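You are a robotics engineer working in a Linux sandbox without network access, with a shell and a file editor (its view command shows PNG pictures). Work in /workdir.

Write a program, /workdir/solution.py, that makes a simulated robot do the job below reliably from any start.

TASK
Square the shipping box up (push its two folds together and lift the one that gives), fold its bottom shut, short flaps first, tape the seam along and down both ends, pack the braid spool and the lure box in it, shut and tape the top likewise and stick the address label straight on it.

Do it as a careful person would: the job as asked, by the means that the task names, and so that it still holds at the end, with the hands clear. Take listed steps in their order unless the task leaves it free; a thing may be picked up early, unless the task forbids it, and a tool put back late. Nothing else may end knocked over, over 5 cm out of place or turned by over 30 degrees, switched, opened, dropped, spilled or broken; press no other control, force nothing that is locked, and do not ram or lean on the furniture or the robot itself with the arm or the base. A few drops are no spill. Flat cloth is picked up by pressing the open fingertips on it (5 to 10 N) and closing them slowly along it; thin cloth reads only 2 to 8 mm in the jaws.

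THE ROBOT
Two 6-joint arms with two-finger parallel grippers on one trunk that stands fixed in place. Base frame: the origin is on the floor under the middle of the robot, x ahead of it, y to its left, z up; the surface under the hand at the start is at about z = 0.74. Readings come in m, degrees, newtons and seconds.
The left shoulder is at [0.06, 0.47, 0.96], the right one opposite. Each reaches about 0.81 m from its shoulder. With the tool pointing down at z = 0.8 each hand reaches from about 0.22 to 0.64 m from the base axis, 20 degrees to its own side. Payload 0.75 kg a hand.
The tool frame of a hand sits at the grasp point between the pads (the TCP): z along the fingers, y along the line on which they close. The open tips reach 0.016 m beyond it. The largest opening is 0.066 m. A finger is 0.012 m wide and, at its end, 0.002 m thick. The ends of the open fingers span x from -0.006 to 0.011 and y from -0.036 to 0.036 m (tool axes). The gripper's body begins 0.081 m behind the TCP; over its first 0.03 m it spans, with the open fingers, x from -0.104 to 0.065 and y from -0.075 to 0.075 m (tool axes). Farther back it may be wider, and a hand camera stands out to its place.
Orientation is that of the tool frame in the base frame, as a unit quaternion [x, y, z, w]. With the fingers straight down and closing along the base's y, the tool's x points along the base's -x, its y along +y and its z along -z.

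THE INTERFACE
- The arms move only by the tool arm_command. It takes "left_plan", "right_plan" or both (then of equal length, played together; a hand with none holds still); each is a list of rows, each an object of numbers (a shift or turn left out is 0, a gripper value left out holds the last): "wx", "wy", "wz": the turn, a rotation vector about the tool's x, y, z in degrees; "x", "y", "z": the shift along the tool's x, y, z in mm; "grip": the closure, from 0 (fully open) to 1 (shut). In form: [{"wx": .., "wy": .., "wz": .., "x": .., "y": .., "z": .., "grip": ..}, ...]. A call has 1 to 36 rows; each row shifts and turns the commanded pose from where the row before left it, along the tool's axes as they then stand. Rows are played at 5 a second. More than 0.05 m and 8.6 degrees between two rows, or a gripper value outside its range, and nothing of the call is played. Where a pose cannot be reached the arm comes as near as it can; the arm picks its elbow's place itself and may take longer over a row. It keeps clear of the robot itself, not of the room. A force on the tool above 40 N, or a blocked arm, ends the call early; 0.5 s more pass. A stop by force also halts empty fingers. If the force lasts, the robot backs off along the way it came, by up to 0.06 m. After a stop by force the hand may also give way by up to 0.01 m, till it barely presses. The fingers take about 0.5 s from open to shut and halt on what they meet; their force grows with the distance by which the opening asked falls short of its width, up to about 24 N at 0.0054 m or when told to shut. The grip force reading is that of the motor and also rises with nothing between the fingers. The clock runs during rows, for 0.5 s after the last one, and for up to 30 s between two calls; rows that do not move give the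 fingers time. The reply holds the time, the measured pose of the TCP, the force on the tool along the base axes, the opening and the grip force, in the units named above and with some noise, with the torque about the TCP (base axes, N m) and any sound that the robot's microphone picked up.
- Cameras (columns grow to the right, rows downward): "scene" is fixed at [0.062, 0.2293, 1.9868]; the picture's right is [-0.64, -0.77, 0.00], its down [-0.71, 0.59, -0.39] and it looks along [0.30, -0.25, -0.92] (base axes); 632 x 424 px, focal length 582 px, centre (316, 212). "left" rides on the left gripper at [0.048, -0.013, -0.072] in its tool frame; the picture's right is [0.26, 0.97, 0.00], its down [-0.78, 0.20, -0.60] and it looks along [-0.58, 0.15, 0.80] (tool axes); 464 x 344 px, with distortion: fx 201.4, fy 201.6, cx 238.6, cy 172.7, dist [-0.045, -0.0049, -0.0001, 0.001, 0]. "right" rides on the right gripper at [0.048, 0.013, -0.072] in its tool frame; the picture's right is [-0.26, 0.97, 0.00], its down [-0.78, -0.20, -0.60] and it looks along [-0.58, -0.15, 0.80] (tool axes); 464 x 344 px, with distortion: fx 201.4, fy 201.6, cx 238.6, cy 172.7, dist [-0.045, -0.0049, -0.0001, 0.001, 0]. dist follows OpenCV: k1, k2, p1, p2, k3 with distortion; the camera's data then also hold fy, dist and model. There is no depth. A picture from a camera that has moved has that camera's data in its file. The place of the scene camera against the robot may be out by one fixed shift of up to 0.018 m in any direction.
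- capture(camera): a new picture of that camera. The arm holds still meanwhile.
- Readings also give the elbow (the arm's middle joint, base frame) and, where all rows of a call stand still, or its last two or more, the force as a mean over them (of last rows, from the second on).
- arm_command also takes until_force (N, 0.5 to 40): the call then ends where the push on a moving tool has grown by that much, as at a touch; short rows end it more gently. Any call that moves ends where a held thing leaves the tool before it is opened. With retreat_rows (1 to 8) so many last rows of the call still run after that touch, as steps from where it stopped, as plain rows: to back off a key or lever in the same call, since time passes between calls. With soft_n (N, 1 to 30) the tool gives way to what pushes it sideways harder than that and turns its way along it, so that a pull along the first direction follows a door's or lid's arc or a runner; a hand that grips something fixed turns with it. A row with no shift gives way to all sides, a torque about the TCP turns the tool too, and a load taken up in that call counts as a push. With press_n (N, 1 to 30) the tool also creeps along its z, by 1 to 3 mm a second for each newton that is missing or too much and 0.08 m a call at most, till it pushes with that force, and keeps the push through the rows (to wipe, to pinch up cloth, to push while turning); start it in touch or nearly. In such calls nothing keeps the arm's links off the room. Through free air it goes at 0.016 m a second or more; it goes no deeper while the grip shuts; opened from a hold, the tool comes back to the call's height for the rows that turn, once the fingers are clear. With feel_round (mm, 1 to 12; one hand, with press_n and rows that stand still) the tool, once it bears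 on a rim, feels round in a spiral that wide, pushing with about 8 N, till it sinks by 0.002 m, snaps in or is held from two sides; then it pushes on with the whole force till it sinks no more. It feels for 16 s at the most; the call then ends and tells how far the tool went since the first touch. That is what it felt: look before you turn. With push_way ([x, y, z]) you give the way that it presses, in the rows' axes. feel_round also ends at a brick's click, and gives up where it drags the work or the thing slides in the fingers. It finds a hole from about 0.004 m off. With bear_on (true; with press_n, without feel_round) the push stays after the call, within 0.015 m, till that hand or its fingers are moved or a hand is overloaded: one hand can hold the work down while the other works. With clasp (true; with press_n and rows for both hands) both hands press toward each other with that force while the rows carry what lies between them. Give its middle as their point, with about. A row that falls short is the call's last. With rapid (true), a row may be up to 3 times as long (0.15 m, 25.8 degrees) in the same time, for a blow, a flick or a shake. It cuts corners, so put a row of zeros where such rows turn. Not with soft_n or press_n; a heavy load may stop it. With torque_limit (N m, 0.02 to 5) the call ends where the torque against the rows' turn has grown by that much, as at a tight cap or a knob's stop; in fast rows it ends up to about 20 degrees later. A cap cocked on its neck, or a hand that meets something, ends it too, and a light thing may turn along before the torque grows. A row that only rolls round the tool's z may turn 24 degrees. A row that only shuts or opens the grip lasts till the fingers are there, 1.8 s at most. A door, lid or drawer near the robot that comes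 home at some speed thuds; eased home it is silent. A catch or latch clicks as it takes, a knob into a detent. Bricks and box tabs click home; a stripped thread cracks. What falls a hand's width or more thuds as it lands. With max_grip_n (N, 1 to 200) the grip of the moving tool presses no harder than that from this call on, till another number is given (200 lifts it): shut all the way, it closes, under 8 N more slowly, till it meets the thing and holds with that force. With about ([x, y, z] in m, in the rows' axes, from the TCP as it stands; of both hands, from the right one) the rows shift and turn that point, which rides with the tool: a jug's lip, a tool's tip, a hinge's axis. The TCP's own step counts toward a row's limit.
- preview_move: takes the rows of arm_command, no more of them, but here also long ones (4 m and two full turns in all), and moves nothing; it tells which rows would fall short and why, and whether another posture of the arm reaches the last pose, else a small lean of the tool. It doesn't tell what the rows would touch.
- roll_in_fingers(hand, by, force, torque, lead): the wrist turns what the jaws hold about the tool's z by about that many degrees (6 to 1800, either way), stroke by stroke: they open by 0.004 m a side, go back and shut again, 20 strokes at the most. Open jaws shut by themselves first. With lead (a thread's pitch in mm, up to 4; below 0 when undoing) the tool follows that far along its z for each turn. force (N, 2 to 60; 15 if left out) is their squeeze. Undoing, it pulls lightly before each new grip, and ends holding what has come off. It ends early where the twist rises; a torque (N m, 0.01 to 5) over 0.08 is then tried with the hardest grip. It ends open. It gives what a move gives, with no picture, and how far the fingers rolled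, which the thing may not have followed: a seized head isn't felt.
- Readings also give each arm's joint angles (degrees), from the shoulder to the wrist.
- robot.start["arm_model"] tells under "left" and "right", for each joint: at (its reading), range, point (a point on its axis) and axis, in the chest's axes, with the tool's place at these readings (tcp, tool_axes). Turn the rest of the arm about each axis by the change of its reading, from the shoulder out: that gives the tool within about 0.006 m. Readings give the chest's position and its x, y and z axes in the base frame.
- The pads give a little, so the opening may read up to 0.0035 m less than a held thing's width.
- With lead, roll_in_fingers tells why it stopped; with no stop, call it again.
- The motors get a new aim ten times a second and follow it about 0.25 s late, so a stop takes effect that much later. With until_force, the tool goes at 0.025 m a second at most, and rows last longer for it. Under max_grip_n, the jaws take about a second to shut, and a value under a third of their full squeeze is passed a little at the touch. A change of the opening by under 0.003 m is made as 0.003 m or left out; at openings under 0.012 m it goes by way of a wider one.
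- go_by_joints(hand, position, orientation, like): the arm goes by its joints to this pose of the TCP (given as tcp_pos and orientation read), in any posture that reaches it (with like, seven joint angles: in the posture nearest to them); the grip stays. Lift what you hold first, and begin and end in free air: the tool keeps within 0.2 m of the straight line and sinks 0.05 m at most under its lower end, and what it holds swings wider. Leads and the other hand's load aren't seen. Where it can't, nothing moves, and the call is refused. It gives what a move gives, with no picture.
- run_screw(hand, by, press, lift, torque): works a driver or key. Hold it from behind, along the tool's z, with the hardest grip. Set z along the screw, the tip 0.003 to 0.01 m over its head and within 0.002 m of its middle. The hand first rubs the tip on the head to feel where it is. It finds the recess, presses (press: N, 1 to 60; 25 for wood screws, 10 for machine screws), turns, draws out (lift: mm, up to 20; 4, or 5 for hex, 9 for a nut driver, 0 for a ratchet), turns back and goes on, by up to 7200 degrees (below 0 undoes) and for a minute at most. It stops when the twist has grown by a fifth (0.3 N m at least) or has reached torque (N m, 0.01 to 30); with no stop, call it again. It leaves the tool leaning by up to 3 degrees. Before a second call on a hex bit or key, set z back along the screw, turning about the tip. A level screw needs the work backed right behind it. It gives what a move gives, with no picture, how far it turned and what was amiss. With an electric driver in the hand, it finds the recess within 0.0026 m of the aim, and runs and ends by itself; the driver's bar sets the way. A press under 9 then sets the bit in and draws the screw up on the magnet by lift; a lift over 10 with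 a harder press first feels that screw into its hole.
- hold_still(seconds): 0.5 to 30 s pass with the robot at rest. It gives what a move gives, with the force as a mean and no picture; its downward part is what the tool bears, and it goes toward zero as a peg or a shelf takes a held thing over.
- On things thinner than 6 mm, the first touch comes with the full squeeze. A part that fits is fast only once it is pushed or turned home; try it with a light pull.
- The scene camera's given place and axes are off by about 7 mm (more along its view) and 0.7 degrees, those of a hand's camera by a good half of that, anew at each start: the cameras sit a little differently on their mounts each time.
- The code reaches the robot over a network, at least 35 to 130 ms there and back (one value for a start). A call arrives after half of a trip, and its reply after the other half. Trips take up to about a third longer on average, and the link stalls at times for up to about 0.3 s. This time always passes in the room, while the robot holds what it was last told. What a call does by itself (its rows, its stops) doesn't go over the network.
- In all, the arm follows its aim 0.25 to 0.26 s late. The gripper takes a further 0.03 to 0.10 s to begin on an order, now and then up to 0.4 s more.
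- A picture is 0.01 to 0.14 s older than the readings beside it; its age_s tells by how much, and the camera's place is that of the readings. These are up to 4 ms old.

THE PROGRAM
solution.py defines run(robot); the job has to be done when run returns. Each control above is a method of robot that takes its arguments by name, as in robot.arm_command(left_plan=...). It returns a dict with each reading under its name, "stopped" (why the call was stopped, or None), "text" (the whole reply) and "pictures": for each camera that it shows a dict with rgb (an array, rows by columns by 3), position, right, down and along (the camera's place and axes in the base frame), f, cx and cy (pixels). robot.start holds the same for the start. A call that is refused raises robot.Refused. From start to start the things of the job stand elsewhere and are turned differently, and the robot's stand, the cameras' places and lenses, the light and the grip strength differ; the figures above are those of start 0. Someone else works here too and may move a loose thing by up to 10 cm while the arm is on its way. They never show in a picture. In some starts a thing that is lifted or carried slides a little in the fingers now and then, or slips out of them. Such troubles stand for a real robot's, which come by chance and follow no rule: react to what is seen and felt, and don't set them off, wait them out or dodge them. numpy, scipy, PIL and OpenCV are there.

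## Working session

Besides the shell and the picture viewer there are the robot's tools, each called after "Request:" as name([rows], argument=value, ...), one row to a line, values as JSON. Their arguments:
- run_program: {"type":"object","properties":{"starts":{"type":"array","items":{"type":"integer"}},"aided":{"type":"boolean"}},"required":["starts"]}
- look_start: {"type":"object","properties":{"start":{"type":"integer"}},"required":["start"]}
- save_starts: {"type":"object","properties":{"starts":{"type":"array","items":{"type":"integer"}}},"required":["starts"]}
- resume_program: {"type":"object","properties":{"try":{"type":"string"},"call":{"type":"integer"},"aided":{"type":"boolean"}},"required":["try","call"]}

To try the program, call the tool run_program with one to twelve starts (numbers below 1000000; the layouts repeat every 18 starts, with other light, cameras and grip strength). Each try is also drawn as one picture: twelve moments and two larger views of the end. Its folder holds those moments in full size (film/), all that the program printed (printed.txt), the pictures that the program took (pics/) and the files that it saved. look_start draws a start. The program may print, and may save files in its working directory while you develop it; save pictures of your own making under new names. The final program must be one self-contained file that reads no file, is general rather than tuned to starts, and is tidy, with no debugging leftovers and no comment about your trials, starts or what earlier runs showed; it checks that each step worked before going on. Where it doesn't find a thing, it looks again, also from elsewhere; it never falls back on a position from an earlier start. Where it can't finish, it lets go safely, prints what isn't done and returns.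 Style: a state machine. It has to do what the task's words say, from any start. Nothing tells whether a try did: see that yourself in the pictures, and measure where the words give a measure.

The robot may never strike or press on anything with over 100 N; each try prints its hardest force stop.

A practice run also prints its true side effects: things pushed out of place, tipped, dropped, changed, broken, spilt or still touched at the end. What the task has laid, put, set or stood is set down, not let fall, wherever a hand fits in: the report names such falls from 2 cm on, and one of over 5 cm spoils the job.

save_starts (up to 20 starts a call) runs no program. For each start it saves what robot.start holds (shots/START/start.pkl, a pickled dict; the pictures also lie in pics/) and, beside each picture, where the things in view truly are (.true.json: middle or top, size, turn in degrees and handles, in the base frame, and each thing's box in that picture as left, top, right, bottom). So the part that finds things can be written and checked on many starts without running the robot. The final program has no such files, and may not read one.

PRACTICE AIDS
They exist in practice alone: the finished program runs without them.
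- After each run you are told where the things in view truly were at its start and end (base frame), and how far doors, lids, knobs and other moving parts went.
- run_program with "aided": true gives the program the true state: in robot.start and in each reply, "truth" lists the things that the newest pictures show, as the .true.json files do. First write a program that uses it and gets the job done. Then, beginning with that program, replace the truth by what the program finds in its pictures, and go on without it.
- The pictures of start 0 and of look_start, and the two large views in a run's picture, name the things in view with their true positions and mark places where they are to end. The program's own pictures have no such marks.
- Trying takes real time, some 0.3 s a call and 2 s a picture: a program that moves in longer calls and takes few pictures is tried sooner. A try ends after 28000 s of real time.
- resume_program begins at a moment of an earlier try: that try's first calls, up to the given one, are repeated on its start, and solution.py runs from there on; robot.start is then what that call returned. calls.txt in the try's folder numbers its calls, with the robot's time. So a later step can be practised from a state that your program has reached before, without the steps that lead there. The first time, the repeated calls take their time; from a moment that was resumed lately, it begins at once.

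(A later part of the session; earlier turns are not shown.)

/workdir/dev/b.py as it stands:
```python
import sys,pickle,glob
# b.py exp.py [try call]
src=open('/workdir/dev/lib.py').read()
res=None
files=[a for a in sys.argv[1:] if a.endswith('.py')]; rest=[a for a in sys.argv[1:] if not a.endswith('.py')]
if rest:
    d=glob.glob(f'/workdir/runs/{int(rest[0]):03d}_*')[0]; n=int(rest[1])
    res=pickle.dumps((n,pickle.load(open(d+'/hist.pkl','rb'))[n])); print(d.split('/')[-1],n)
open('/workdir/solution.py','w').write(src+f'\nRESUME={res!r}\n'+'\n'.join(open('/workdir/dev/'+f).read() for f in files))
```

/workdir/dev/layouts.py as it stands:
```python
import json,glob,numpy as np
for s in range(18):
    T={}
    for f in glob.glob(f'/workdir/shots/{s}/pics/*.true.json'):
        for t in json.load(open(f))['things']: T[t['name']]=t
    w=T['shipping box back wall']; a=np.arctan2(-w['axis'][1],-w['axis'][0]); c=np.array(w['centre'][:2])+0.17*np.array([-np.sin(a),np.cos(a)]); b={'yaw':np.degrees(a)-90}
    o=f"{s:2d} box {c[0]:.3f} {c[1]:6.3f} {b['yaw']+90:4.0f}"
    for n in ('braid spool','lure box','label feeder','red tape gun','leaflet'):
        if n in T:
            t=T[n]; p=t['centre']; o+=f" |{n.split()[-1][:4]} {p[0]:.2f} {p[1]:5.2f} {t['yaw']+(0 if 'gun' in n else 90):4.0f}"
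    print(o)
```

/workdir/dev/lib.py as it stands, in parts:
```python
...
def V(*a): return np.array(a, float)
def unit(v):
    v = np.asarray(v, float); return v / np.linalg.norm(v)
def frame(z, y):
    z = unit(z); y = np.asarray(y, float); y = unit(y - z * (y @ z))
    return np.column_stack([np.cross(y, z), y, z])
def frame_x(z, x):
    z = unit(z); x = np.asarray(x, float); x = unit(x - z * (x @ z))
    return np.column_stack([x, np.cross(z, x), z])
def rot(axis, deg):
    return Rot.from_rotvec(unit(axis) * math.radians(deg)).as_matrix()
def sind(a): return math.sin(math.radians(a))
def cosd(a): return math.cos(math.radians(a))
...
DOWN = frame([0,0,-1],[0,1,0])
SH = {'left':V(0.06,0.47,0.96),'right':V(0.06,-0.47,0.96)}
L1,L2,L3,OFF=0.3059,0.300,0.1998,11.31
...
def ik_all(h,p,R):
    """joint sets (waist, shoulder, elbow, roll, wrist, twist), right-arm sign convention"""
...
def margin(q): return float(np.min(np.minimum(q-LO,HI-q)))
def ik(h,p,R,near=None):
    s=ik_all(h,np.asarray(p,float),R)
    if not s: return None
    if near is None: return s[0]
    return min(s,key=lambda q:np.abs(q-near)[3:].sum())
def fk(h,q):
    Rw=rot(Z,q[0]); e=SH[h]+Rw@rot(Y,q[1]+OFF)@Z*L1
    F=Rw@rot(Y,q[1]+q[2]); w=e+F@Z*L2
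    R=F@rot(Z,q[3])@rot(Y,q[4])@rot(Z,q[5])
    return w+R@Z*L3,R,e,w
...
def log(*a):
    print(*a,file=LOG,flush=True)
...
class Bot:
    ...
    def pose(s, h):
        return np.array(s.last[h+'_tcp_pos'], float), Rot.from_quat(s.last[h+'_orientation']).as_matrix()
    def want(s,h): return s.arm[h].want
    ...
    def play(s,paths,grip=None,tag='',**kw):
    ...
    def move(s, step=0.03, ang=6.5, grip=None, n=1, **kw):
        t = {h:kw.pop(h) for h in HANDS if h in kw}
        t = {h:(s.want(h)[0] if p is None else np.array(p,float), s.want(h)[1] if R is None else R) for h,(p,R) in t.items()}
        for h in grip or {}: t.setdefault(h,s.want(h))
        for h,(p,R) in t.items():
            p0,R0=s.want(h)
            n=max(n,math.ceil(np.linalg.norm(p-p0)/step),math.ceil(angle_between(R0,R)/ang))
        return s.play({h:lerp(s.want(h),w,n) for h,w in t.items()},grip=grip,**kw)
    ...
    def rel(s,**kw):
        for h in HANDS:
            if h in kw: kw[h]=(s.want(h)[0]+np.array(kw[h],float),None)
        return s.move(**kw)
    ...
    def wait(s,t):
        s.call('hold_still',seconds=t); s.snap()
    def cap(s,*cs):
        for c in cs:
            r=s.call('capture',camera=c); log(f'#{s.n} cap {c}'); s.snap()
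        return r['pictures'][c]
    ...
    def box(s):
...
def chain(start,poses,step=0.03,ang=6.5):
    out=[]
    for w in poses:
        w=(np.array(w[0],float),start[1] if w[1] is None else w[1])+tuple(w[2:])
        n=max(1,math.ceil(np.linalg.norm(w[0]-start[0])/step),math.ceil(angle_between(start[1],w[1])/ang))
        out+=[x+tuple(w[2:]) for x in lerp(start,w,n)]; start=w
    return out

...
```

View /tmp/a.png

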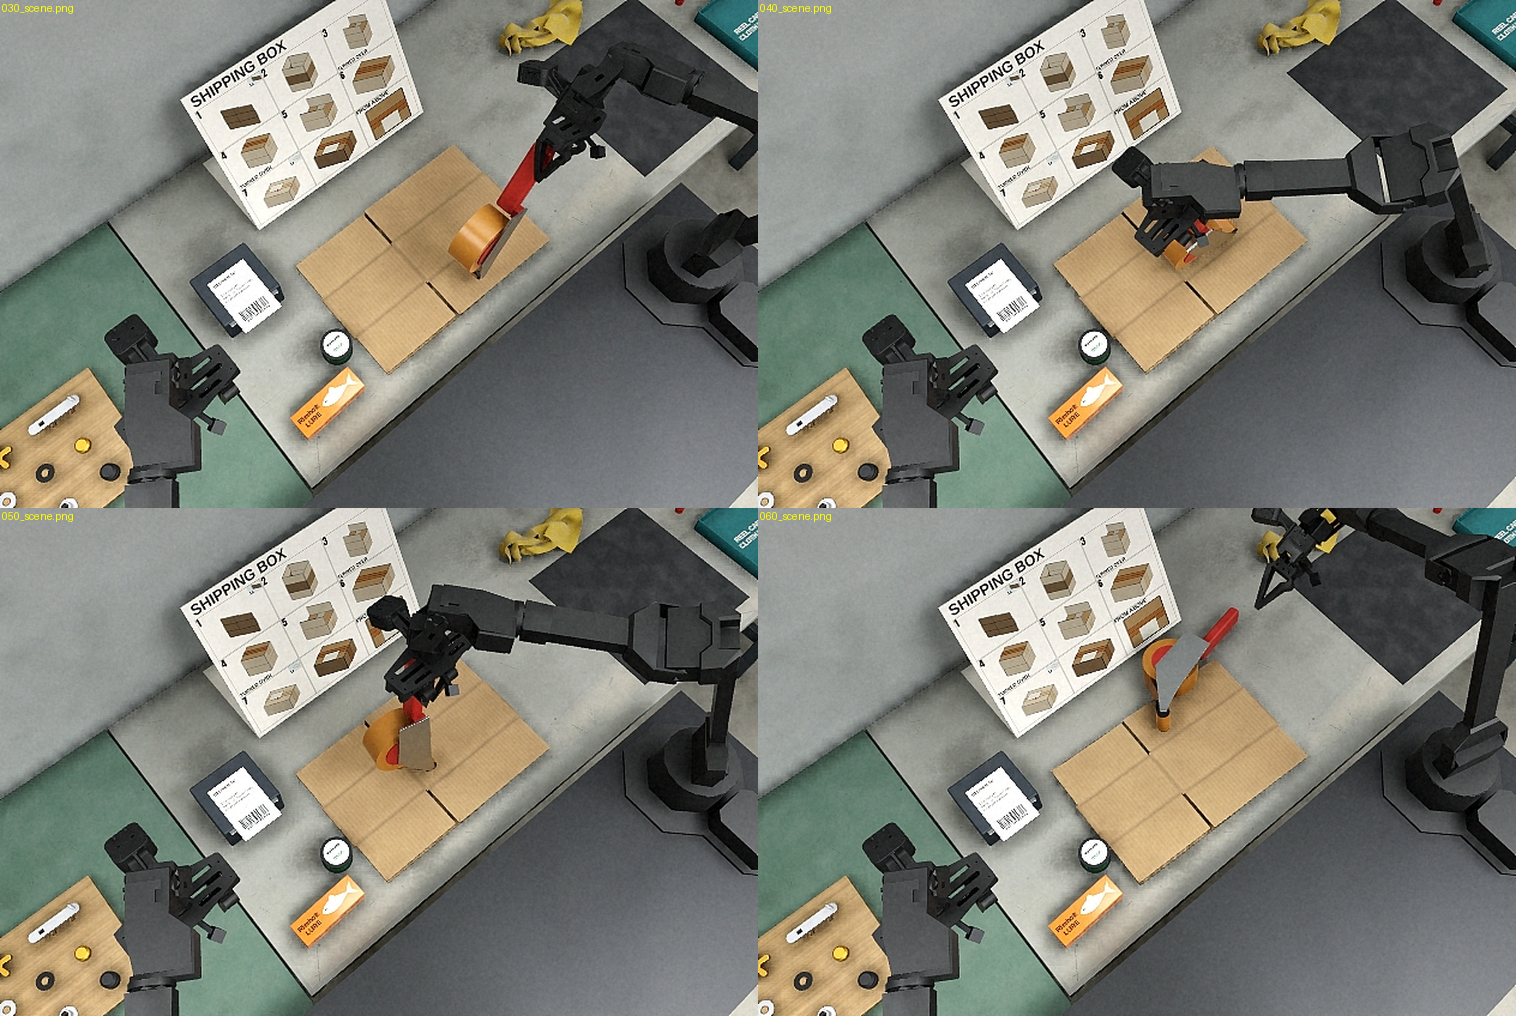

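```bash
cd /workdir/dev; cat f1.py; ./L 022 | head -30; ./L 025; cat ../runs/025_start4/calls.txt | cut -c1-100; tail -30 ../runs/025_start4/solution.py; python3 layouts.py
```

```text
def exp(b):
    c,B=blank(b); b.mem['c']=c; b.mem['B']=B
    P=lambda x,y,z:c+B@V(x,y,z)
    b.sync('left',V(0.33,0.13,1.0),DOWN); b.sync('right',V(0.33,-0.2,1.0),DOWN)
    RL=lean(V(-0.4,1,0),35,rot(Z,-68)@DOWN)
    RR=B@lean(-X,42,rot(Z,90)@DOWN); off=V(0,0.033,0.016); y=-0.17
    b.move(left=at(P(-0.02,0.0,0.04),RL),right=at(P(-0.146,y,0.04),RR,off),grip={'left':0,'right':0})
    b.move(left=at(P(-0.02,0.0,0.02),RL),right=at(P(-0.144,y,0.006),RR,off),step=0.01); b.settle('left','right')
    b.move(left=at(P(-0.02,0.0,-0.003),RL),step=0.003)
    c,B=blank(b)
    b.cap('right')
    b.move(right=at(P(-0.125,y,0.006),RR,off),step=0.003); b.box(); b.cap('right')
    for a0,a1 in((0,12),(12,24),(24,44)):
        b.play({'right':[at(P(-0.051-(0.074-a*0.0004)*cosd(a),y,0.006+(0.074-a*0.0004)*sind(a)),RR,off) for a in np.arange(a0+4,a1+1,4)]}); b.box()
    b.cap('right')
    a=46; r=0.056
    b.play({'right':[at(P(-0.051-r*cosd(a),y,0.012+r*sind(a)),RR,V(0,0.033*(1-k/8),0.016))+(k/8,) for k in range(1,9)]}); b.box(); b.cap('right')
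/workdir/runs/022_start4
#1 sync l 329 132 1002 e -1 2 2 F -4 6 -1 w66
#2 sync r 331 -196 998 e 1 4 -1 F 6 6 1 w66
#3  l 428 -83 800 e 2 -1 6 F -4 4 2 w66
#3  r 318 -258 811 e 0 2 -3 F 2 2 3 w66
#4  l 428 -82 777 e 2 -1 4 F -6 7 3 w66
#4  r 319 -257 778 e -1 3 -2 F -3 -3 3 w66
#5 settle l 426 -83 774 e 0 -1 1 F -6 8 2 w66
#5 settle r 320 -261 780 e 0 -1 0 F 2 2 -4 w66
#6  l 431 -91 771 e 4 -9 21 F -5 8 13 w66
#8  r 340 -266 779 e -3 1 -1 F -7 -4 2 w66
    BOX[0.46, -0.097, 0.742] y-88 t0 babof=-1 lw=2
#10  r 345 -267 791 e -4 0 -4 F -3 0 -8 w66
    BOX[0.461, -0.097, 0.742] y-87 t0 babof=-9 lw=2
#11  r 352 -269 800 e -6 -2 -6 F -4 1 -9 w66
    BOX[0.463, -0.097, 0.743] y-86 t0 babof=-14 lw=2
#12  r 370 -271 812 e -6 -4 -8 F -5 -1 -9 w66
    BOX[0.468, -0.094, 0.743] y-83 t1 babof=-21 lw=2
#14  r 354 -268 803 e 0 -1 -1 F 2 1 3 w0
    BOX[0.47, -0.091, 0.742] y-80 t0 babof=-10 lw=2
/workdir/runs/025_start4
[-0.13944209 -0.16001977  0.03925947]
#15  r 338 -265 819 e 1 -1 -1 F 3 3 -4 w66
#16  r 338 -266 790 e -1 0 0 F 2 2 1 w66
#17  r 368 -264 790 e -1 -1 -1 F -4 -3 2 w66
      flap -16.9 34.1
#19  r 378 -264 810 e -5 -1 -4 F -4 0 -8 w66
      flap -30.7 35.9
#20  r 382 -266 794 e 2 -3 2 F -8 -7 13 w3
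      flap -37.1 38.0
    babof=-37 lw=2 rw=2
#22  r 433 -248 826 e 5 11 13 F 0 3 9 w4
      flap -79.9 40.6
      flap -80.8 51.1
    babof=-81 lw=2 rw=2
#24  r 427 -255 817 e 0 4 3 F 0 1 2 w66
      flap -54.3 52.9
#25  r 384 -260 813 e -3 -1 -1 F 6 3 -2 w66
      flap -45.8 54.2
1 0.9 s go_by_joints
2 2.0 s go_by_joints
3 5.9 s arm_command
4 7.2 s arm_command
5 8.1 s arm_command
6 10.3 s arm_command
7 10.3 s capture
8 12.7 s arm_command
9 14.2 s arm_command
10 16.0 s arm_command
11 19.5 s hold_still
12 23.1 s hold_still
13 29.6 s hold_still
14 30.8 s arm_command
15 31.5 s arm_command
16 32.3 s arm_command
17 34.1 s arm_command
18 34.1 s capture
19 35.9 s arm_command
20 38.0 s arm_command
21 38.0 s capture
22 40.6 s arm_command
23 51.1 s hold_still
24 52.9 s arm_command
25 54.2 s arm_command
26 54.2 s capture

RESUME=b'\x80\x04\x95\xe9\x05\x00\x00\x00\x00\x00\x00K\x0e}\x94(\x8c\x04left\x94}\x94(\x8c\x01h\x94\x8c\x04left\x94\x8c\x04want\x94\x8c\x16numpy._core.multiarray\x94\x8c\x0c_reconstruct\x94\x93\x94\x8c\x05numpy\x94\x8c\x07ndarray\x94\x93\x94K\x00\x85\x94C\x01b\x94\x87\x94R\x94(K\x01K\x03\x85\x94h\t\x8c\x05dtype\x94\x93\x94\x8c\x02f8\x94\x89\x88\x87\x94R\x94(K\x03\x8c\x01<\x94NNNJ\xff\xff\xff\xffJ\xff\xff\xff\xffK\x00t\x94b\x89C\x18\x94(m GM\xdb?\x9e9\xb4\x81\xd1\xdb\xb4\xbf\xa5\x16\xa04\xdf\x00\xe8?\x94t\x94bh\x08h\x0bK\x00\x85\x94h\r\x87\x94R\x94(K\x01K\x03K\x03\x86\x94h\x15\x89CH\x97)\xdc+ \xad\xd3\xbf8G+\xb0e\xad\xed?\xc2/\xb3*ED\xcb?8\x03\xccE\xf4K\xe8?#+\x04\xde\x04\xf0\xd7?\xd9\xfd\xaf:\xab\n\xe1\xbfZ\xcc\xc7\xbe\xb5Z\xe2\xbfR\x1b\x91\xbf;I`\xbfH\x87\x15Y~6\xea\xbf\x94t\x94b\x86\x94\x8c\x03cmd\x94h\x08h\x0bK\x00\x85\x94h\r\x87\x94R\x94(K\x01K\x03\x85\x94h\x15\x89C\x18\x9e[\x19XSh\xdb?\xb2z\x17\xb5\x1aQ\xb7\xbf\xc4F\xc2\x87\xef|\xe8?\x94t\x94bh\x08h\x0bK\x00\x85\x94h\r\x87\x94R\x94(K\x01K\x03K\x03\x86\x94h\x15\x89CH\x05\xc2<\xd4\x05\xab\xd2\xbf\xdcsy\xb26\xbd\xed?\xf9\x98*,\xd2\xf8\xcc?s5n\xcdo\xdb\xe7??o\x00\xb6\x06\xa0\xd7?\x14\x19\xce<\xb4\xc1\xe1\xbfR;L\xe9\x00-\xe3\xbfB"\xf5\x8dv9|?P\xc1\xd8\xf3\xff\x9d\xe9\xbf\x94t\x94b\x86\x94\x8c\x01q\x94h\x08h\x0bK\x00\x85\x94h\r\x87\x94R\x94(K\x01K\x06\x85\x94h\x15\x89C0\xf65\x17\xff\xd7\xf8J\xc0\xb20\xeb\xa2\xb4\xbfM@\x1cE8J\xf5\xe5M@\xf8_\xf7z\x9a\xb41\xc0\x9d\x1c\xc1L\xaa\xab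;@H\x01\x1aD=X;@\x94t\x94b\x8c\x03way\x94h\x08h\x0bK\x00\x85\x94h\r\x87\x94R\x94(K\x01K\x06\x85\x94h\x15\x89C0\x00\x00\x00\x00\x00\x00\xf0\xbf\x00\x00\x00\x00\x00\x00\xf0?\x00\x00\x00\x00\x00\x00\xf0\xbf\x00\x00\x00\x00\x00\x00\xf0\xbf\x00\x00\x00\x00\x00\x00\xf0\xbf\x00\x00\x00\x00\x00\x00\xf0?\x94t\x94b\x8c\x04bias\x94h\x08h\x0bK\x00\x85\x94h\r\x87\x94R\x94(K\x01K\x06\x85\x94h\x15\x89C0g\x0e\x1b\xe9\xdd\xe2\xb8\xbfg:\xca\xefP\xe2\xd4?\xcd\xacSk\x9f^\xcc\xbf4\x93i,\xbeT\xde?M\x87\x11\xa2,C\xe0?g&\x8d\xdc\xfb\x93\xdf\xbf\x94t\x94bu\x8c\x05right\x94}\x94(h\x03\x8c\x05right\x94h\x05h\x08h\x0bK\x00\x85\x94h\r\x87\x94R\x94(K\x01K\x03\x85\x94h\x12\x8c\x02f8\x94\x89\x88\x87\x94R\x94(K\x03h\x16NNNJ\xff\xff\xff\xffJ\xff\xff\xff\xffK\x00t\x94b\x89C\x18\xd8\x15\x8d8\xea\x90\xd6?8\x81\xce\xd5n\xf2\xd0\xbfX\xc9\xae\xbe\x8e\r\xea?\x94t\x94bh\x08h\x0bK\x00\x85\x94h\r\x87\x94R\x94(K\x01K\x03K\x03\x86\x94h\x15\x89CH\xe0\xc9\xe5\xd8=)\xa6\xbc\xc2\xbe3\xa8\xd7\xc7\xe7\xbf\xd9\x0b\xe2\x96\x84i\xe5?\x00\x00\x00\x00\x00\x00\xf0\xbfq\xfa\xa6\xe7L\xcf\xb0<o%&\x9d\xcf\xe4S\xbc\xad\xda\xf8\x19^\xca\xa4\xbc\xd9\x0b\xe2\x96\x84i\xe5\xbf\xc2\xbe3\xa8\xd7\xc7\xe7\xbf\x94t\x94b\x86\x94h!h\x08h\x0bK\x00\x85\x94h\r\x87\x94R\x94(K\x01K\x03\x85\x94hM\x89C\x18\xd0p\xb7\xad8\x83\xd6?0$?)|\xf7\xd0\xbf\x96\x83\xdc\t\xeb\x15\xea?\x94t\x94bh\x08h\x0bK\x00\x85\x94h\r\x87\x94R\x94(K\x01K\x03K\x03\x86\x94hM\x89CH\x0f\xdd{q\xbd\xack\xbf\xc95CX\xad\xa1\xe7\xbf\xe9\xcdt|\x8a\x93\xe5?\x90|]m\xee\xff\xef\xbf\xd1\xbcp\xde\xb9\x9ap?pd\'G^\xb0B\xbf\x91\t\xaa \xe5\xf0b\xbf\x12\x0b\xa1\xad\x82\x93\xe5\xbf`\x03s\x16\xbd\xa1\xe7\xbf\x94t\x94b\x86\x94h/h\x08h\x0bK\x00\x85\x94h\r\x87\x94R\x94(K\x01K\x06\x85\x94hM\x89C0%\xce\x17]\x9c\x1fJ@=\xaa\x06w\x82I-@\xeen\xfa\xfc\xfc\x92a@\xb5\xdf?\xf9\x1a#X\xc0\xa4/\xb5R\x93\x16@@0\xb2\xd3U\xbd\xc5I@\x94t\x94bh6h\x08h\x0bK\x00\x85\x94h\r\x87\x94R\x94(K\x01K\x06\x85\x94h\x15\x89C0\x00\x00\x00\x00\x00\x00\xf0?\x00\x00\x00\x00\x00\x00\xf0?\x00\x00\x00\x00\x00\x00\xf0?\x00\x00\x00\x00\x00\x00\xf0\xbf\x00\x00\x00\x00\x00\x00\xf0?\x00\x00\x00\x00\x00\x00\xf0?\x94t\x94bh=h\x08h\x0bK\x00\x85\x94h\r\x87\x94R\x94(K\x01K\x06\x85\x94h\x15\x89C0\x00\x00\x00\x00\x00\x00\x00\x00\xcd\x94\xf2h\xb8/\xc8\xbfg^e\xcc\x08t\xd4?\x00\x00\x00\x00\x00\x00\x00\x00\x9a\x10\x00\x91\xf2\xb7\xe5?4\xa3\xbaws\'\xde?\x94t\x94buu}\x94(\x8c\x01c\x94h\x08h\x0bK\x00\x85\x94h\r\x87\x94R\x94(K\x01K\x03\x85\x94h\x1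5\x89C\x18\xcd\xcc\xcc\xcc\xcc\xcc\xdc?\n\xd7\xa3p=\n\xb7\xbf\xaeG\xe1z\x14\xae\xe7?\x94t\x94b\x8c\x01B\x94h\x08h\x0bK\x00\x85\x94h\r\x87\x94R\x94(K\x01K\x03K\x03\x86\x94h\x15\x89CH\x00\x00\x00\x00\x00\x00\xf0?\x00\x00\x00\x00\x00\x00\x00\x00\x00\x00\x00\x00\x00\x00\x00\x00\x00\x00\x00\x00\x00\x00\x00\x00\x00\x00\x00\x00\x00\x00\xf0?\x00\x00\x00\x00\x00\x00\x00\x00\x00\x00\x00\x00\x00\x00\x00\x00\x00\x00\x00\x00\x00\x00\x00\x00\x00\x00\x00\x00\x00\x00\xf0?\x94t\x94bu\x86\x94\x86\x94.'
CAMP={'left':V(0.048,-0.013,-0.072),'right':V(0.048,0.013,-0.072)}
CAMA={'left':V(-0.58,0.15,0.80),'right':V(-0.58,-0.15,0.80)}
def look_pose(h,target,R,dist,up=14):
    a=unit(rot(V(-CAMA[h][1],CAMA[h][0],0),up)@CAMA[h])
    return np.asarray(target)-R@(a*dist+CAMP[h]),R
def gun(b):
    t=b.thing('red tape gun'); log('    gun',t and (t['centre'],t['yaw'],t.get('tilt'),t.get('handles')))
def blank(b):
    w=b.thing('shipping box back wall'); a=math.atan2(-w['axis'][1],-w['axis'][0]); B=rot(Z,math.degrees(a))
    c=V(*w['centre'])+B@V(0,0.17,0); c[2]=0.74
    return c,B

def exp(b):
    RR=b.want('right')[1]; off=V(0,0.033,0.016)
    def local():
        c,B=blank(b); p,R=b.pose('right'); loc=B.T@(p+R@off-c); return (lambda x,y,z:c+B@V(x,y,z)),B,loc
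    P,B,loc=local(); log(loc); y=-0.16
    def flap(): log('      flap',b.thing('shipping box back bottom flap')['now'],b.last['t'])
    RR=B@lean(-X,45,rot(Z,90)@DOWN)
    b.rel(right=(-0.015,0,0.005)); b.move(right=at(P(-0.152,y,0.016),RR,off)); b.move(right=at(P(-0.122,y,0.016),RR,off),step=0.005); flap(); b.cap('right')
    b.move(right=at(P(-0.108,y,0.04),RR,off),step=0.005); flap()
    r=0.062
    def pinch(a): return (P(-0.051-r*cosd(a),y,0.012+r*sind(a)),B@lean(-X,90-a,rot(Z,90)@DOWN))
    p0=b.want('right')[0]; p1=pinch(40)[0]
    b.play({'right':[(p0+(p1-p0)*k/8,RR,k/8) for k in range(1,9)]}); flap(); b.cap('right'); b.box()
    b.play({'right':[pinch(a) for a in range(45,91,5)]}); flap(); b.wait(10); flap(); b.box()
    b.move(grip={'right':0},n=4); flap()
    b.rel(right=(-0.04,0,0),step=0.01); flap(); b.cap('right')
 0 box 0.400 -0.090    0 |spoo 0.36  0.07    3 |box 0.29  0.14    3 |feed 0.55  0.14    0 |gun 0.41 -0.49   10 |leaf 0.73 -0.17    0
 1 box 0.383 -0.011  -16 |spoo 0.44  0.18  -47 |box 0.34  0.33  202 |feed 0.57  0.23  -25 |gun 0.45 -0.40   24
 2 box 0.400 -0.090    0 |spoo 0.42  0.15   23 |box 0.25  0.20  184 |feed 0.55  0.14    0
 3 box 0.400 -0.140    0 |spoo 0.38  0.11   -5 |box 0.28  0.07  186 |feed 0.55  0.09    0 |leaf 0.73 -0.23    0
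 4 box 0.450 -0.090    0 |spoo 0.41  0.09  -83 |box 0.39  0.23   70 |feed 0.60  0.14    0
 5 box 0.385 -0.166   13 |spoo 0.40  0.04  183 |box 0.34  0.15   57 |feed 0.59  0.11   -2
 6 box 0.330 -0.102   15 |spoo 0.30  0.19  174 |box 0.41  0.12  -19 |feed 0.58  0.16   -3
 7 box 0.400 -0.090    0 |spoo 0.39  0.17   -9 |box 0.25  0.20  180 |feed 0.55  0.14    0
 8 box 0.450 -0.140    0 |spoo 0.46  0.04  190 |box 0.36  0.12   79 |feed 0.60  0.09    0
 9 box 0.341 -0.053   16 |spoo 0.40  0.21  124 |box 0.30  0.28  158 |feed 0.59  0.17   -2 |gun 0.42 -0.41    4
10 box 0.380 -0.121    9 |spoo 0.37  0.20  151 |box 0.35  0.11   86 |feed 0.54  0.15   17 |leaf 0.71 -0.17    1
11 box 0.450 -0.140    0 |spoo 0.49  0.15  179 |box 0.32  0.16   -1 |feed 0.60  0.09    0
12 box 0.401 -0.121   13 |spoo 0.39  0.06   85 |box 0.53  0.18   -7 |feed 0.68  0.15   18 |leaf 0.79 -0.16   -9
13 box 0.459 -0.132    6 |spoo 0.43  0.10  138 |box 0.32  0.14  165 |feed 0.58  0.08    3 |gun 0.44 -0.52   15 |leaf 0.75 -0.24   -9
14 box 0.379 -0.106    2 |spoo 0.46  0.14  -19 |box 0.36  0.12    3 |feed 0.64  0.13    6
15 box 0.433 -0.046   -9 |spoo 0.49  0.20  184 |box 0.34  0.19    0 |feed 0.67  0.17   -2 |gun 0.46 -0.42   -5 |leaf 0.76 -0.16    1
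16 box 0.464 -0.073   17 |spoo 0.44  0.17  217 |box 0.33  0.17  -20 |feed 0.58  0.15   -3 |gun 0.52 -0.42    3
17 box 0.447 -0.120    6 |spoo 0.43  0.09   71 |box 0.40  0.21  236 |feed 0.62  0.14    2 |gun 0.55 -0.49   20
```

```bash
cd /workdir/dev; cat >> util.py <<'E'
def walls(b):
    o={}
    for t in b.truth:
        if t['name'].startswith('shipping box') and t['name'].endswith('wall') and 'now' in t: o[t['name'].split()[2]]=(t['now'],t['centre'],t['axis'])
    log('    t',b.last['t'],o)
E
cat > f4.py <<'E'
def exp(b):
    b.rel(left=(0,0.02,0.08)); b.box(); b.cap('scene')
    for k in range(4):
        b.rel(right=(0.005,0,0.02),step=0.005); b.box()
    b.wait(5); b.box(); b.cap('scene')
    b.rel(right=(-0.02,0,-0.07),step=0.01); b.box()
    b.play({'right':[(b.want('right')[0]+V(0.003*k,0,0),b.want('right')[1]) for k in range(3)]}); b.box()
    b.move(grip={'right':0},n=4); b.rel(right=(0,0,0.1)); b.box(); b.cap('scene')
E
python3 b.py util.py f4.py 25 22
```

```text
025_start4 22
```

Request:
resume_program(try="025_start4", call=22, aided=true)

```text
start 4: the program ran to its end; ended at 60 s after 13 calls; force stops 0; side effects: none; picture: runs/029_start4/film.png
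truly, at the start (base frame, m): shipping box middle [0.45, -0.09, 0.742], turned -90.0 degrees; braid spool middle [0.41, 0.085, 0.76], turned -173.0 degrees; shipping box inside top [0.405, -0.09, 0.828], turned -90.0 degrees; lure box middle [0.389, 0.234, 0.757], turned -20.0 degrees; address label middle [0.57, 0.14, 0.815], turned -90.0 degrees; shipping box front bottom flap middle [0.356, -0.09, 0.742], turned to 0.0 degrees (shut 90.0, open 0.0); shipping box left bottom flap middle [0.36, -0.055, 0.749], turned to 0.0 degrees (shut 90.0, open 0.0); shipping box back bottom flap middle [0.356, -0.26, 0.752], turned to 0.0 degrees (shut 90.0, open 0.0); shipping box left wall middle [0.45, -0.055, 0.749], turned to 2.0 degrees (shut 90.0, open 0.0); shipping box back wall middle [0.45, -0.26, 0.752], turned to 178.0 degrees (shut 90.0, open 0.0); label feeder middle [0.596, 0.14, 0.777], turned -90.0 degrees; shipping box left top flap middle [0.54, -0.055, 0.749], turned to 0.0 degrees (shut 90.0, open 0.0); shipping box front top flap middle [0.544, -0.09, 0.742], turned to 0.0 degrees (shut 90.0, open 0.0); shipping box back top flap middle [0.544, -0.26, 0.752], turned to 0.0 degrees (shut 90.0, open 0.0); black crank grip middle [0.48, 0.485, 0.766], turned -90.0 degrees; gold cap nut middle [0.55, 0.5, 0.757], turned -90.0 degrees
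truly, at the end (base frame, m): braid spool middle [0.41, 0.085, 0.76], turned -173.0 degrees; shipping box inside top [0.443, -0.11, 0.828], turned -79.0 degrees; lure box middle [0.389, 0.234, 0.757], turned -20.0 degrees; address label middle [0.57, 0.14, 0.815], turned -90.0 degrees; shipping box left wall middle [0.48, -0.067, 0.749], turned to 2.0 degrees (shut 90.0, open 0.0); shipping box left bottom flap middle [0.392, -0.085, 0.748], turned to 0.3 degrees (shut 90.0, open 0.0); shipping box front bottom flap middle [0.395, -0.12, 0.742], turned to 0.0 degrees (shut 90.0, open 0.0); shipping box back bottom flap middle [0.441, -0.284, 0.783], turned to -47.4 degrees (shut 90.0, open 0.0); shipping box left top flap middle [0.569, -0.05, 0.749], turned to -0.9 degrees (shut 90.0, open 0.0); shipping box front top flap middle [0.579, -0.084, 0.743], turned to 1.2 degrees (shut 90.0, open 0.0); shipping box right bottom flap middle [0.438, -0.32, 0.745], turned to -0.0 degrees (shut 90.0, open 0.0); shipping box back wall middle [0.519, -0.269, 0.752], turned to 178.0 degrees (shut 90.0, open 0.0); shipping box back top flap middle [0.611, -0.251, 0.752], turned to -1.0 degrees (shut 90.0, open 0.0); label feeder middle [0.596, 0.14, 0.777], turned -90.0 degrees; red tape gun middle [0.464, -0.491, 0.769], turned 10.0 degrees; leaflet middle [0.784, -0.175, 0.873], turned -90.0 degrees
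truly, parts that move: shipping box front bottom flap turns from 90 (shut) to 0 (open) degrees: 0 at the start, 0 to 0 on the way, 0 at the end; shipping box left bottom flap turns from 90 (shut) to 0 (open) degrees: 0 at the start, 0 to 0.5 on the way, 0.3 at the end; shipping box back bottom flap turns from 90 (shut) to 0 (open) degrees: 0 at the start, -89.3 to 0 on the way, -47.4 at the end; shipping box left wall turns from 90 (shut) to 0 (open) degrees: 2 at the start, 2 to 6.8 on the way, 2 at the end; shipping box back wall turns from 90 (shut) to 0 (open) degrees: 178 at the start, 173.2 to 178 on the way, 178 at the end; shipping box left top flap turns from 90 (shut) to 0 (open) degrees: 0 at the start, -1 to 0 on the way, -0.9 at the end; shipping box front top flap turns from 90 (shut) to 0 (open) degrees: 0 at the start, 0 to 1.3 on the way, 1.2 at the end; shipping box back top flap turns from 90 (shut) to 0 (open) degrees: 0 at the start, -1 to 0 on the way, -1 at the end
```

```bash
cd /workdir/dev; ./L; ./P 3 1 scene
```

```text
/workdir/runs/029_start4
#23  l 428 -59 824 e 2 3 -7 F 6 -8 -2 w66
    babof=-82 lw=2
#25  r 429 -258 834 e -3 1 0 F -1 0 -3 w3
    babof=-83 lw=2
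#26  r 434 -258 853 e -4 1 -1 F -1 0 -4 w3
    babof=-80 lw=2
#27  r 439 -258 872 e -4 1 -2 F -1 1 -4 w2
    babof=-74 ftf=1 lw=2
#28  r 442 -258 888 e -5 1 -6 F -1 1 -6 w2
    babof=-74 ftf=1 lw=7
    babof=-74 ftf=1 lw=7
#31  r 428 -260 827 e 1 -1 3 F 3 0 10 w2
    BOX[0.47, -0.107, 0.743] y-85 t1 babof=-88 batf=-1 ftf=1 ltf=-1 lw=2 rw=2
#32  r 431 -259 827 e -2 0 3 F -8 -5 8 w2
    BOX[0.471, -0.106, 0.743] y-85 t1 babof=-89 batf=-1 ftf=1 ltf=-1 lw=2 rw=2
#33  r 430 -260 823 e -3 -1 -1 F -6 -3 0 w66
#34  r 430 -260 920 e -3 -1 -4 F -1 0 -3 w66
    BOX[0.487, -0.102, 0.742] y-79 t0 babof=-47 batf=-1 ftf=1 lw=2 rw=2
```

```bash
cd /workdir/dev; for r in 003 004 005 007 008 009 020; do echo == $r; sed -n '/^def exp/,$p' ../runs/${r}_*/solution.py | grep -v RESUME | cut -c1-190 | head -22; done
```

```text
== 003
== 004
def exp(b):
    RL=rot(X,-5)@DOWN; RR=rot(X,10)@DOWN
    tipR=V(0,-0.033,0.016)
    def tcp(tip,R,off): return tip-R@off
    b.move(left=(V(0.42,0.045,0.85),RL), right=(tcp(V(0.40,-0.391,0.85),RR,tipR),RR),grip={'left':1,'right':0})
    b.move(left=(V(0.42,0.045,0.752),RL), right=(tcp(V(0.40,-0.391,0.736),RR,tipR),RR),step=0.015)
    b.rel(left=(0,-0.02,0),right=(0,0.025,0),n=5); b.box()
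    for k in range(8):
        b.rel(left=(0,-0.003,0),right=(0,0.006,0)); b.box()
    b.cap('scene'); b.box()
    for k in range(6):
        b.rel(right=(0,0.002,0.012)); b.box()
    b.cap('scene'); b.box()
== 005
def exp(b):
    tipR=V(0,-0.033,0.012); tipL=V(0,0,0.012)
    def ramp():
        for k in range(5):
            b.rel(left=(-0.003,-0.004,0),right=(0.0005,0.008,0)); b.box()
            if b.thing('shipping box left wall')['now']>5: return True
            if b.last['stopped']: return False
        b.rel(left=(0.015,0.02,0),right=(-0.0025,-0.04,0),n=5)
    b.rel(right=(0,0.003,-0.035),n=5)
    if ramp(): return
    b.move(left=about(b,'left',tipL,rot(X,-20)@DOWN),right=about(b,'right',tipR,rot(X,-3)@DOWN),ang=3)
    b.cap('left','right')
    if ramp(): return
    b.move(left=about(b,'left',tipL,rot(X,-32)@DOWN),right=about(b,'right',tipR,rot(X,-8)@DOWN),ang=3)
    b.cap('left','right')
    if ramp(): return
== 007
def exp(b):
    RL=rot(X,-10)@DOWN; RR=rot(X,3)@DOWN
    tipL=V(0,0.033,0.016)
    b.move(left=(tcp(V(0.41,0.045,0.85),RL,tipL),RL), right=(V(0.40,-0.397,0.87),RR),grip={'left':0,'right':1})
    b.move(left=(tcp(V(0.41,0.045,0.736),RL,tipL),RL), right=(V(0.40,-0.397,0.752),RR),step=0.015)
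    b.rel(left=(-0.002,-0.022,0),right=(0,0.028,0),n=5); b.box()
    for k in range(4):
        b.rel(left=(0,-0.001,0.012)); b.box()
    for k in range(8):
        b.rel(left=(0,-0.005,0.008),right=(0,0.003,0)); b.box()
    b.cap('scene','left','right'); b.box()
== 008
def exp(b):
    rng=np.random.default_rng(0)
    for k in range(14):
        b.move(left=(V(0.36,0.22,0.98)+rng.uniform(-.06,.06,3),Rot.from_rotvec(rng.uniform(-.4,.4,3)).as_matrix()@DOWN),right=(V(0.36,-0.25,0.98)+rng.uniform(-.06,.06,3),Rot.from_rotvec(rng.
    RL=rot(X,-10)@DOWN; RR=rot(X,3)@DOWN
    tipL=V(0,0.033,0.016)
    b.move(left=(tcp(V(0.40,0.045,0.85),RL,tipL),RL), right=(V(0.40,-0.397,0.87),RR),grip={'left':0,'right':1})
    b.move(left=(tcp(V(0.40,0.045,0.736),RL,tipL),RL), right=(V(0.40,-0.397,0.754),RR),step=0.015)
    b.rel(left=(-0.002,-0.018,0),right=(0,0.02,0),n=5); b.box()
    b.rel(left=(0,0,0),right=(0,0,0),n=10,clasp=True,press_n=10); b.box(); log(b.last['text'][-500:])
    for k in range(6):
        b.rel(left=(0,0,0.012),right=(0,0,0),n=5,clasp=True,press_n=10); b.box()
    b.cap('scene','left','right'); b.box()
== 009
def exp(b):
    tipR=V(0,0,0.012); tipL=V(0,0.033,0.012)
    def test():
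        b.box()
        return b.thing('shipping box left wall')['now']>4
    b.rel(left=(0,0,0),right=(0,0,0.006),n=5,clasp=True,press_n=15)
    if test(): return
    for f in (20,24):
        b.rel(left=(0,0,0),right=(0,0,0),n=8,clasp=True,press_n=f)
        if test(): return
    b.cap('right','left')
    for a in (7,11,15,19):
        b.move(right=about(b,'right',tipR,rot(X,a+7)@DOWN),left=about(b,'left',tipL,rot(X,-10+(a-3))@DOWN),n=8,clasp=True,press_n=22)
        if test(): return
    b.cap('right','left')
== 020
def exp(b):
    c,B=blank(b); b.mem['c']=c; b.mem['B']=B
    P=lambda x,y,z:c+B@V(x,y,z)
    b.sync('left',V(0.33,0.13,1.0),DOWN); b.sync('right',V(0.33,-0.2,1.0),DOWN)
    b.cap('scene')
    d=rot(Z,-22)@Y
    RL=B@lean(Y,25,DOWN)
    RR=B@lean(-d,14,rot(Z,-22)@DOWN); off=V(0,-0.033,0.016)
    L=P(-0.035,0.12,0); K=P(-0.1355,-0.2865,0)
    b.move(left=at(L+V(0,0.012,0.05),RL),right=at(K-d*0.012+V(0,0,0.05),RR,off),grip={'left':1,'right':0})
    b.move(left=at(L+V(0,0.010,0.002),RL),right=at(K-d*0.012+V(0,0,0.003),RR,off),step=0.01); b.settle('left','right')
    b.cap('right')
    for k in range(1,7):
        b.move(left=at(L+V(0,0.010,0.002)-d*0.009*k,RL),right=at(K-d*0.012+d*0.011*k+V(0,0,0.003),RR,off),step=0.003); b.box()
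    b.cap('right','left')
```

```bash
cd /workdir/dev; cat > chk.py <<'E'
from lib import *
def bx(x0,x1,y0,y1,z0,z1): return (V(x0+x1,y0+y1,z0+z1)/2,np.eye(3),V(x1-x0,y1-y0,z1-z0)/2)
def hand_boxes(h,w=0.066,fingers=True):
    cy=-0.013 if h=='left' else 0.013
    o={'rail':bx(-.03,.03,-.075,.075,-.11,-.08),'cam':bx(.035,.07,cy-.02,cy+.02,-.105,-.07),'hous':bx(-.11,-.03,-.03,.03,-.15,-.105),'wrist':bx(-.04,.04,-.04,.04,-.23,-.11)}
    if fingers:
        for s in (1,-1):
            for i,(z0,z1) in enumerate(((-.004,.016),(-.028,-.004),(-.055,-.028),(-.08,-.055))):
                d=0.016-(z0+z1)/2; t=0.002+d*0.27; k=min(d,.066)/.066
                ys=sorted((s*w/2,s*(w/2+t)))
                o[f'f{i}{"+" if s>0 else "-"}']=bx(-.006-.019*k,.006+.026*k,ys[0],ys[1],z0,z1)
    return o
def place(bs,p,R): return {k:(p+R@c,R@A,e) for k,(c,A,e) in bs.items()}
def link(a,b,r):
    d=b-a; n=np.linalg.norm(d); return ((a+b)/2,frame(d,X if abs(d[0])<0.9*n else Y),V(r,r,n/2))
def arm_boxes(h,p,R,w=0.066,fingers=True,q=None):
    o=place(hand_boxes(h,w,fingers),p,R); q=ik(h,p,R) if q is None else q
    if q is not None:
        _,_,e,wr=fk(h,q); o['fore']=link(e,wr,0.03); o['upper']=link(SH[h],e,0.035)
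    return o
G=np.array([(a,b,c) for a in np.linspace(-1,1,7) for b in np.linspace(-1,1,7) for c in np.linspace(-1,1,7) if max(abs(a),abs(b),abs(c))==1])
def sdf(P,b):
    d=np.abs((P-b[0])@b[1])-b[2]
    return np.linalg.norm(np.maximum(d,0),axis=1)+np.minimum(d.max(1),0)
def gap(A,B):
    best=(9,'','')
    for ka,a in A.items():
        Pa=a[0]+(G*a[2])@a[1].T
        for kb,b in B.items():
            if np.linalg.norm(a[0]-b[0])-np.linalg.norm(a[2])-np.linalg.norm(b[2])>best[0]: continue
            d=min(sdf(Pa,b).min(),sdf(b[0]+(G*b[2])@b[1].T,a).min())
            if d<best[0]: best=(d,ka,kb)
    return f'{best[0]*1000:.0f}:{best[1]}/{best[2]}'
ROOM={'table':bx(0.19,1,-1,1,0.7,0.74),'plat':bx(-0.2,0.2,-0.6,0.6,0.7,0.845)}
def box_panels(c,B,al,fl={}):
    """blank frame; fl: flap angles (inward positive), keys like 'bb' (back, bottom), 'ft'"""
    A=V(0,-.12,0); D=V(0,.12,0); d=V(0,-cosd(al),sind(al))*0.17; pts={'f':(A,D),'l':(D,D+d),'b':(D+d,A+d),'r':(A+d,A)}
    o={}
    for k,(p,q) in pts.items():
        t=unit(q-p); n=np.cross(X,t); L=np.linalg.norm(q-p); m=(p+q)/2
        o[k]=(m,np.column_stack([X,t,n]),V(.051,L/2,.002))
        for e,s in (('b',-1),('t',1)):
            a=fl.get(k+e,0); f=s*X*cosd(a)+n*sind(a)
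            o[k+e]=(m+s*X*0.051+f*0.042,np.column_stack([f,t,np.cross(f,t)]),V(.042,L/2-.0035,.002))
    return place(o,c,B)
def qs(h,p,R):
    s=ik_all(h,np.asarray(p,float),R)
    if not s: return f'OUT {np.linalg.norm(p-L3*R[:,2]-SH[h]):.3f}'
    return f'{s[0].round().astype(int)} m{margin(s[0]):.0f} d{np.linalg.norm(p-L3*R[:,2]-SH[h]):.2f}'
E
cat >> util.py <<'E'
def standing(yaw):
    """blank frame of a box standing bottom up; yaw 0: back wall to the right, seam along x"""
    return rot(Z,yaw)@np.column_stack([-Z,X,-Y])
def origin(mid,B,al): return mid-B@V(0,-cosd(al),sind(al))*0.085
def back_pinch(c,B,al,phi,u=0.11,r=0.062):
    f=B@V(-cosd(phi),0,sind(phi))
    return c+B@V(-0.051,0.12-0.17*cosd(al)-u,0.17*sind(al)+0.004)+r*f,frame_x(-f,-B[:,1])
def front_pinch(c,B,al,phi,v=0.04,r=0.062):
    f=B@V(-cosd(phi),0,-sind(phi))
    return c+B@V(-0.051,-0.12+v,0)+r*f,frame_x(-f,-B[:,1])
E
cat > t.py <<'E'
from chk import *
exec(open('util.py').read())
for yaw in (0,25):
  B=standing(yaw); mid=V(0.41,-0.14,0.89)
  for al,pb,pf in ((2,45,10),(15,45,15),(45,35,20),(90,25,20),(120,25,20),(150,30,25)):
    c=origin(mid,B,al); r=back_pinch(c,B,al,pb); l=front_pinch(c,B,al,pf)
    AR=arm_boxes('right',*r,0.004); AL=arm_boxes('left',*l,0.004); P=box_panels(c,B,al,{'bb':-pb,'fb':-pf})
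    print(yaw,al,qs('right',*r),qs('left',*l),gap(AR,AL),gap(AL,{k:v for k,v in P.items() if k!='fb'}),gap(AR,{k:v for k,v in P.items() if k!='bb'}))
E
python3 t.py
```

```text
0 2 [ 27  -4 121  53  53  -3] m57 d0.35 OUT 0.706 21:rail/rail 14:f2-/lb 34:f0+/rb
0 15 [ 23  -5 122  52  55  -5] m56 d0.34 OUT 0.670 61:rail/rail 18:f2-/rb 47:f0+/b
0 45 [ 21  -4 115  38  61   5] m63 d0.38 OUT 0.610 122:rail/rail 22:f2-/rb 47:f0+/b
0 90 [20  6 98 25 69 12] m57 d0.44 [-58  33  56 -11  74 -57] m37 d0.56 147:rail/rail 20:f2-/rb 47:f0+/b
0 120 [19 14 87 25 72 13] m54 d0.48 [-63  30  61  -9  72 -61] m40 d0.55 167:rail/rail 18:f2-/rb 47:f0+/b
0 150 [19 21 79 30 72 12] m49 d0.50 [-67  29  64 -11  64 -64] m41 d0.54 169:rail/hous 22:f2-/rb 47:f0+/b
25 2 [ 19  10 104  46  78 -21] m48 d0.42 OUT 0.698 21:rail/rail 14:f2-/lb 34:f0+/rb
25 15 [ 16  10 103  45  80 -23] m46 d0.42 OUT 0.657 61:rail/rail 18:f2-/rb 47:f0+/b
25 45 [ 16  13  94  35  82 -17] m44 d0.46 [-61  47  31  -1  83 -86] m23 d0.60 122:rail/rail 22:f2-/rb 47:f0+/b
25 90 [19 23 74 25 86 -8] m40 d0.52 [-67  37  49   1  74 -92] m33 d0.57 147:rail/rail 20:f2-/rb 47:f0+/b
25 120 [21 32 59 25 91 -4] m35 d0.56 [-72  42  40   2  78 -97] m28 d0.59 167:rail/rail 18:f2-/rb 47:f0+/b
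25 150 [22 41 45 30 95  0] m29 d0.58 [ -75   48   31    4   77 -100] m22 d0.60 162:upper/rail 22:f2-/rb 47:f0+/b
```

```bash
cd /workdir/dev; cat > t.py <<'E'
from chk import *
exec(open('util.py').read())
for yaw,mid,tilt in ((0,V(0.38,-0.05,0.92),20),(-20,V(0.36,-0.05,0.92),25),(20,V(0.36,-0.05,0.92),25),(0,V(0.38,-0.08,0.92),30)):
  B=rot(Z,yaw)@rot(X,-tilt)@standing(0)
  for al,pb,pf in ((2,45,5),(15,45,10)):
    c=origin(mid,B,al); r=back_pinch(c,B,al,pb); l=front_pinch(c,B,al,pf)
    AR=arm_boxes('right',*r,0.004); AL=arm_boxes('left',*l,0.004); P=box_panels(c,B,al,{'bb':-pb,'fb':-pf})
    print(yaw,al,qs('right',*r),qs('left',*l),gap(AR,AL),gap(P,ROOM),qs('left',l[0]-l[1][:,2]*0.05,l[1]))
E
python3 t.py
```

```text
0 2 [53  9 89 17 63 48] m61 d0.47 [-50  31  55 -16  75 -48] m39 d0.56 20:rail/rail -22:rt/plat [-49  29  51 -16  82 -49] m41 d0.57
0 15 [51  6 91 17 64 46] m62 d0.47 [-47  24  70 -22  64 -42] m46 d0.53 48:rail/rail -19:rt/plat [-45  20  68 -22  71 -42] m50 d0.53
-20 2 [61 14 81  3 66 81] m56 d0.50 [-46  35  52 -27  80 -25] m35 d0.57 20:rail/rail -47:rt/plat [-44  33  46 -27  88 -26] m37 d0.58
-20 15 [61 10 84  3 66 80] m60 d0.49 [-43  30  64 -33  74 -17] m40 d0.54 48:rail/rail -39:rt/plat [-40  27  60 -33  81 -18] m43 d0.55
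20 2 [52 11 85 18 74 29] m52 d0.49 [-56  18  78  -9  55 -73] m52 d0.51 20:rail/rail -14:rt/plat [-55  13  78  -8  60 -73] m57 d0.51
20 15 [50  9 85 18 76 27] m50 d0.48 [-55  12  91 -12  43 -69] m58 d0.46 48:rail/rail -6:rt/plat [-54   6  92 -12  49 -69] m64 d0.46
0 2 [54 12 82  9 74 53] m52 d0.49 [-49  28  66 -26  61 -41] m42 d0.54 20:rail/rail -22:rt/plat [-47  23  66 -26  66 -41] m47 d0.54
0 15 [53 10 83  9 75 51] m51 d0.49 [-46  23  78 -34  53 -32] m47 d0.50 48:rail/rail -19:rt/plat [-43  17  80 -33  58 -32] m53 d0.50
```

```bash
cd /workdir/dev; cat >> util.py <<'E'
def true_frame(b):
    """(c,B,alpha) of the blank from whatever walls the truth lists"""
    W={t['name'].split()[2]:t for t in b.truth if t['name'].startswith('shipping box') and t['name'].endswith('wall') and 'axis' in t}
    F={t['name'].split()[2]+t['name'].split()[3][0]:t for t in b.truth if t['name'].startswith('shipping box') and t['name'].endswith('flap')}
    if not W: return None
    k,w=next(iter(W.items())); x=-unit(w['axis']); al=w['now'] if k!='back' else 180-w['now']
    for name,t in F.items():
        ax=unit(t['axis']); ax=unit(ax-x*(ax@x)); side=name[:-1]; s=1 if name[-1]=='b' else -1
        tdir=ax*s  # direction round the tube
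        y={'front':tdir,'back':-tdir,'left':rot(x,-(180-al))@tdir,'right':rot(x,al)@tdir}[side]
        B=np.column_stack([x,y,np.cross(x,y)]); d=V(0,-cosd(al),sind(al))*0.17
        m={'front':V(0,0,0),'back':d+V(0,0,0.004),'left':V(0,.12,0)+d/2,'right':V(0,-.12,0)+d/2}[side]
        c=V(*t['pivot'])-B@(m+V(-s*(0.051 if side in('front','back') else 0.047),0,0))
        return c,B,al
def frame_err(b,c,B):
    t=true_frame(b)
    if t is None: log('     no truth'); return
    log('     box err',((t[0]-c)*1000).round(),np.degrees(Rot.from_matrix(t[1]@B.T).as_rotvec()).round(),'al',t[2]); b.box()
E
cat > f4.py <<'E'
def exp(b):
    b.wait(3)
    c,B,al=true_frame(b); log(c,B.round(2),al)
    p,R=b.pose('right'); loc=B.T@(p-c); u=-0.05-loc[1]; log(loc,u)
    b.play({'right':[back_pinch(c,B,2,a,u) for a in range(80,47,-4)]}); b.box()
    b.rel(left=(0,0.03,0.06)); b.move(left=(V(0.36,0.2,1.08),DOWN)); b.cap('scene')
    c,B,al=true_frame(b); far=c+B@V(0.136,0,0)
    path=[]
    for a in range(5,61,5):
        B2=B@rot(Y,a); c2=far+V(-0.001*a,0,0.0004*a)-B2@V(0.136,0,0); path.append(back_pinch(c2,B2,2,48,u))
    b.play({'right':path}); b.cap('scene'); frame_err(b,c2,B2)
    B3=rot(Z,10)@rot(X,-25)@standing(0); c3=origin(V(0.39,-0.06,0.93),B3,2)
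    path=[back_pinch(c_,B_,2,48,u) for c_,B_ in chain((c2,B2),[(c3,B3)],0.015,4)]
    b.play({'right':path}); b.cap('scene'); frame_err(b,c3,B3)
    b.mem.update(c=c3,B=B3,u=u)
    l=front_pinch(c3,B3,2,5); b.move(left=(l[0]-l[1][:,2]*0.07,l[1]),grip={'left':0.3}); b.cap('left'); b.cap('scene')
E
python3 b.py util.py f4.py 25 22
```

```text
025_start4 22
```

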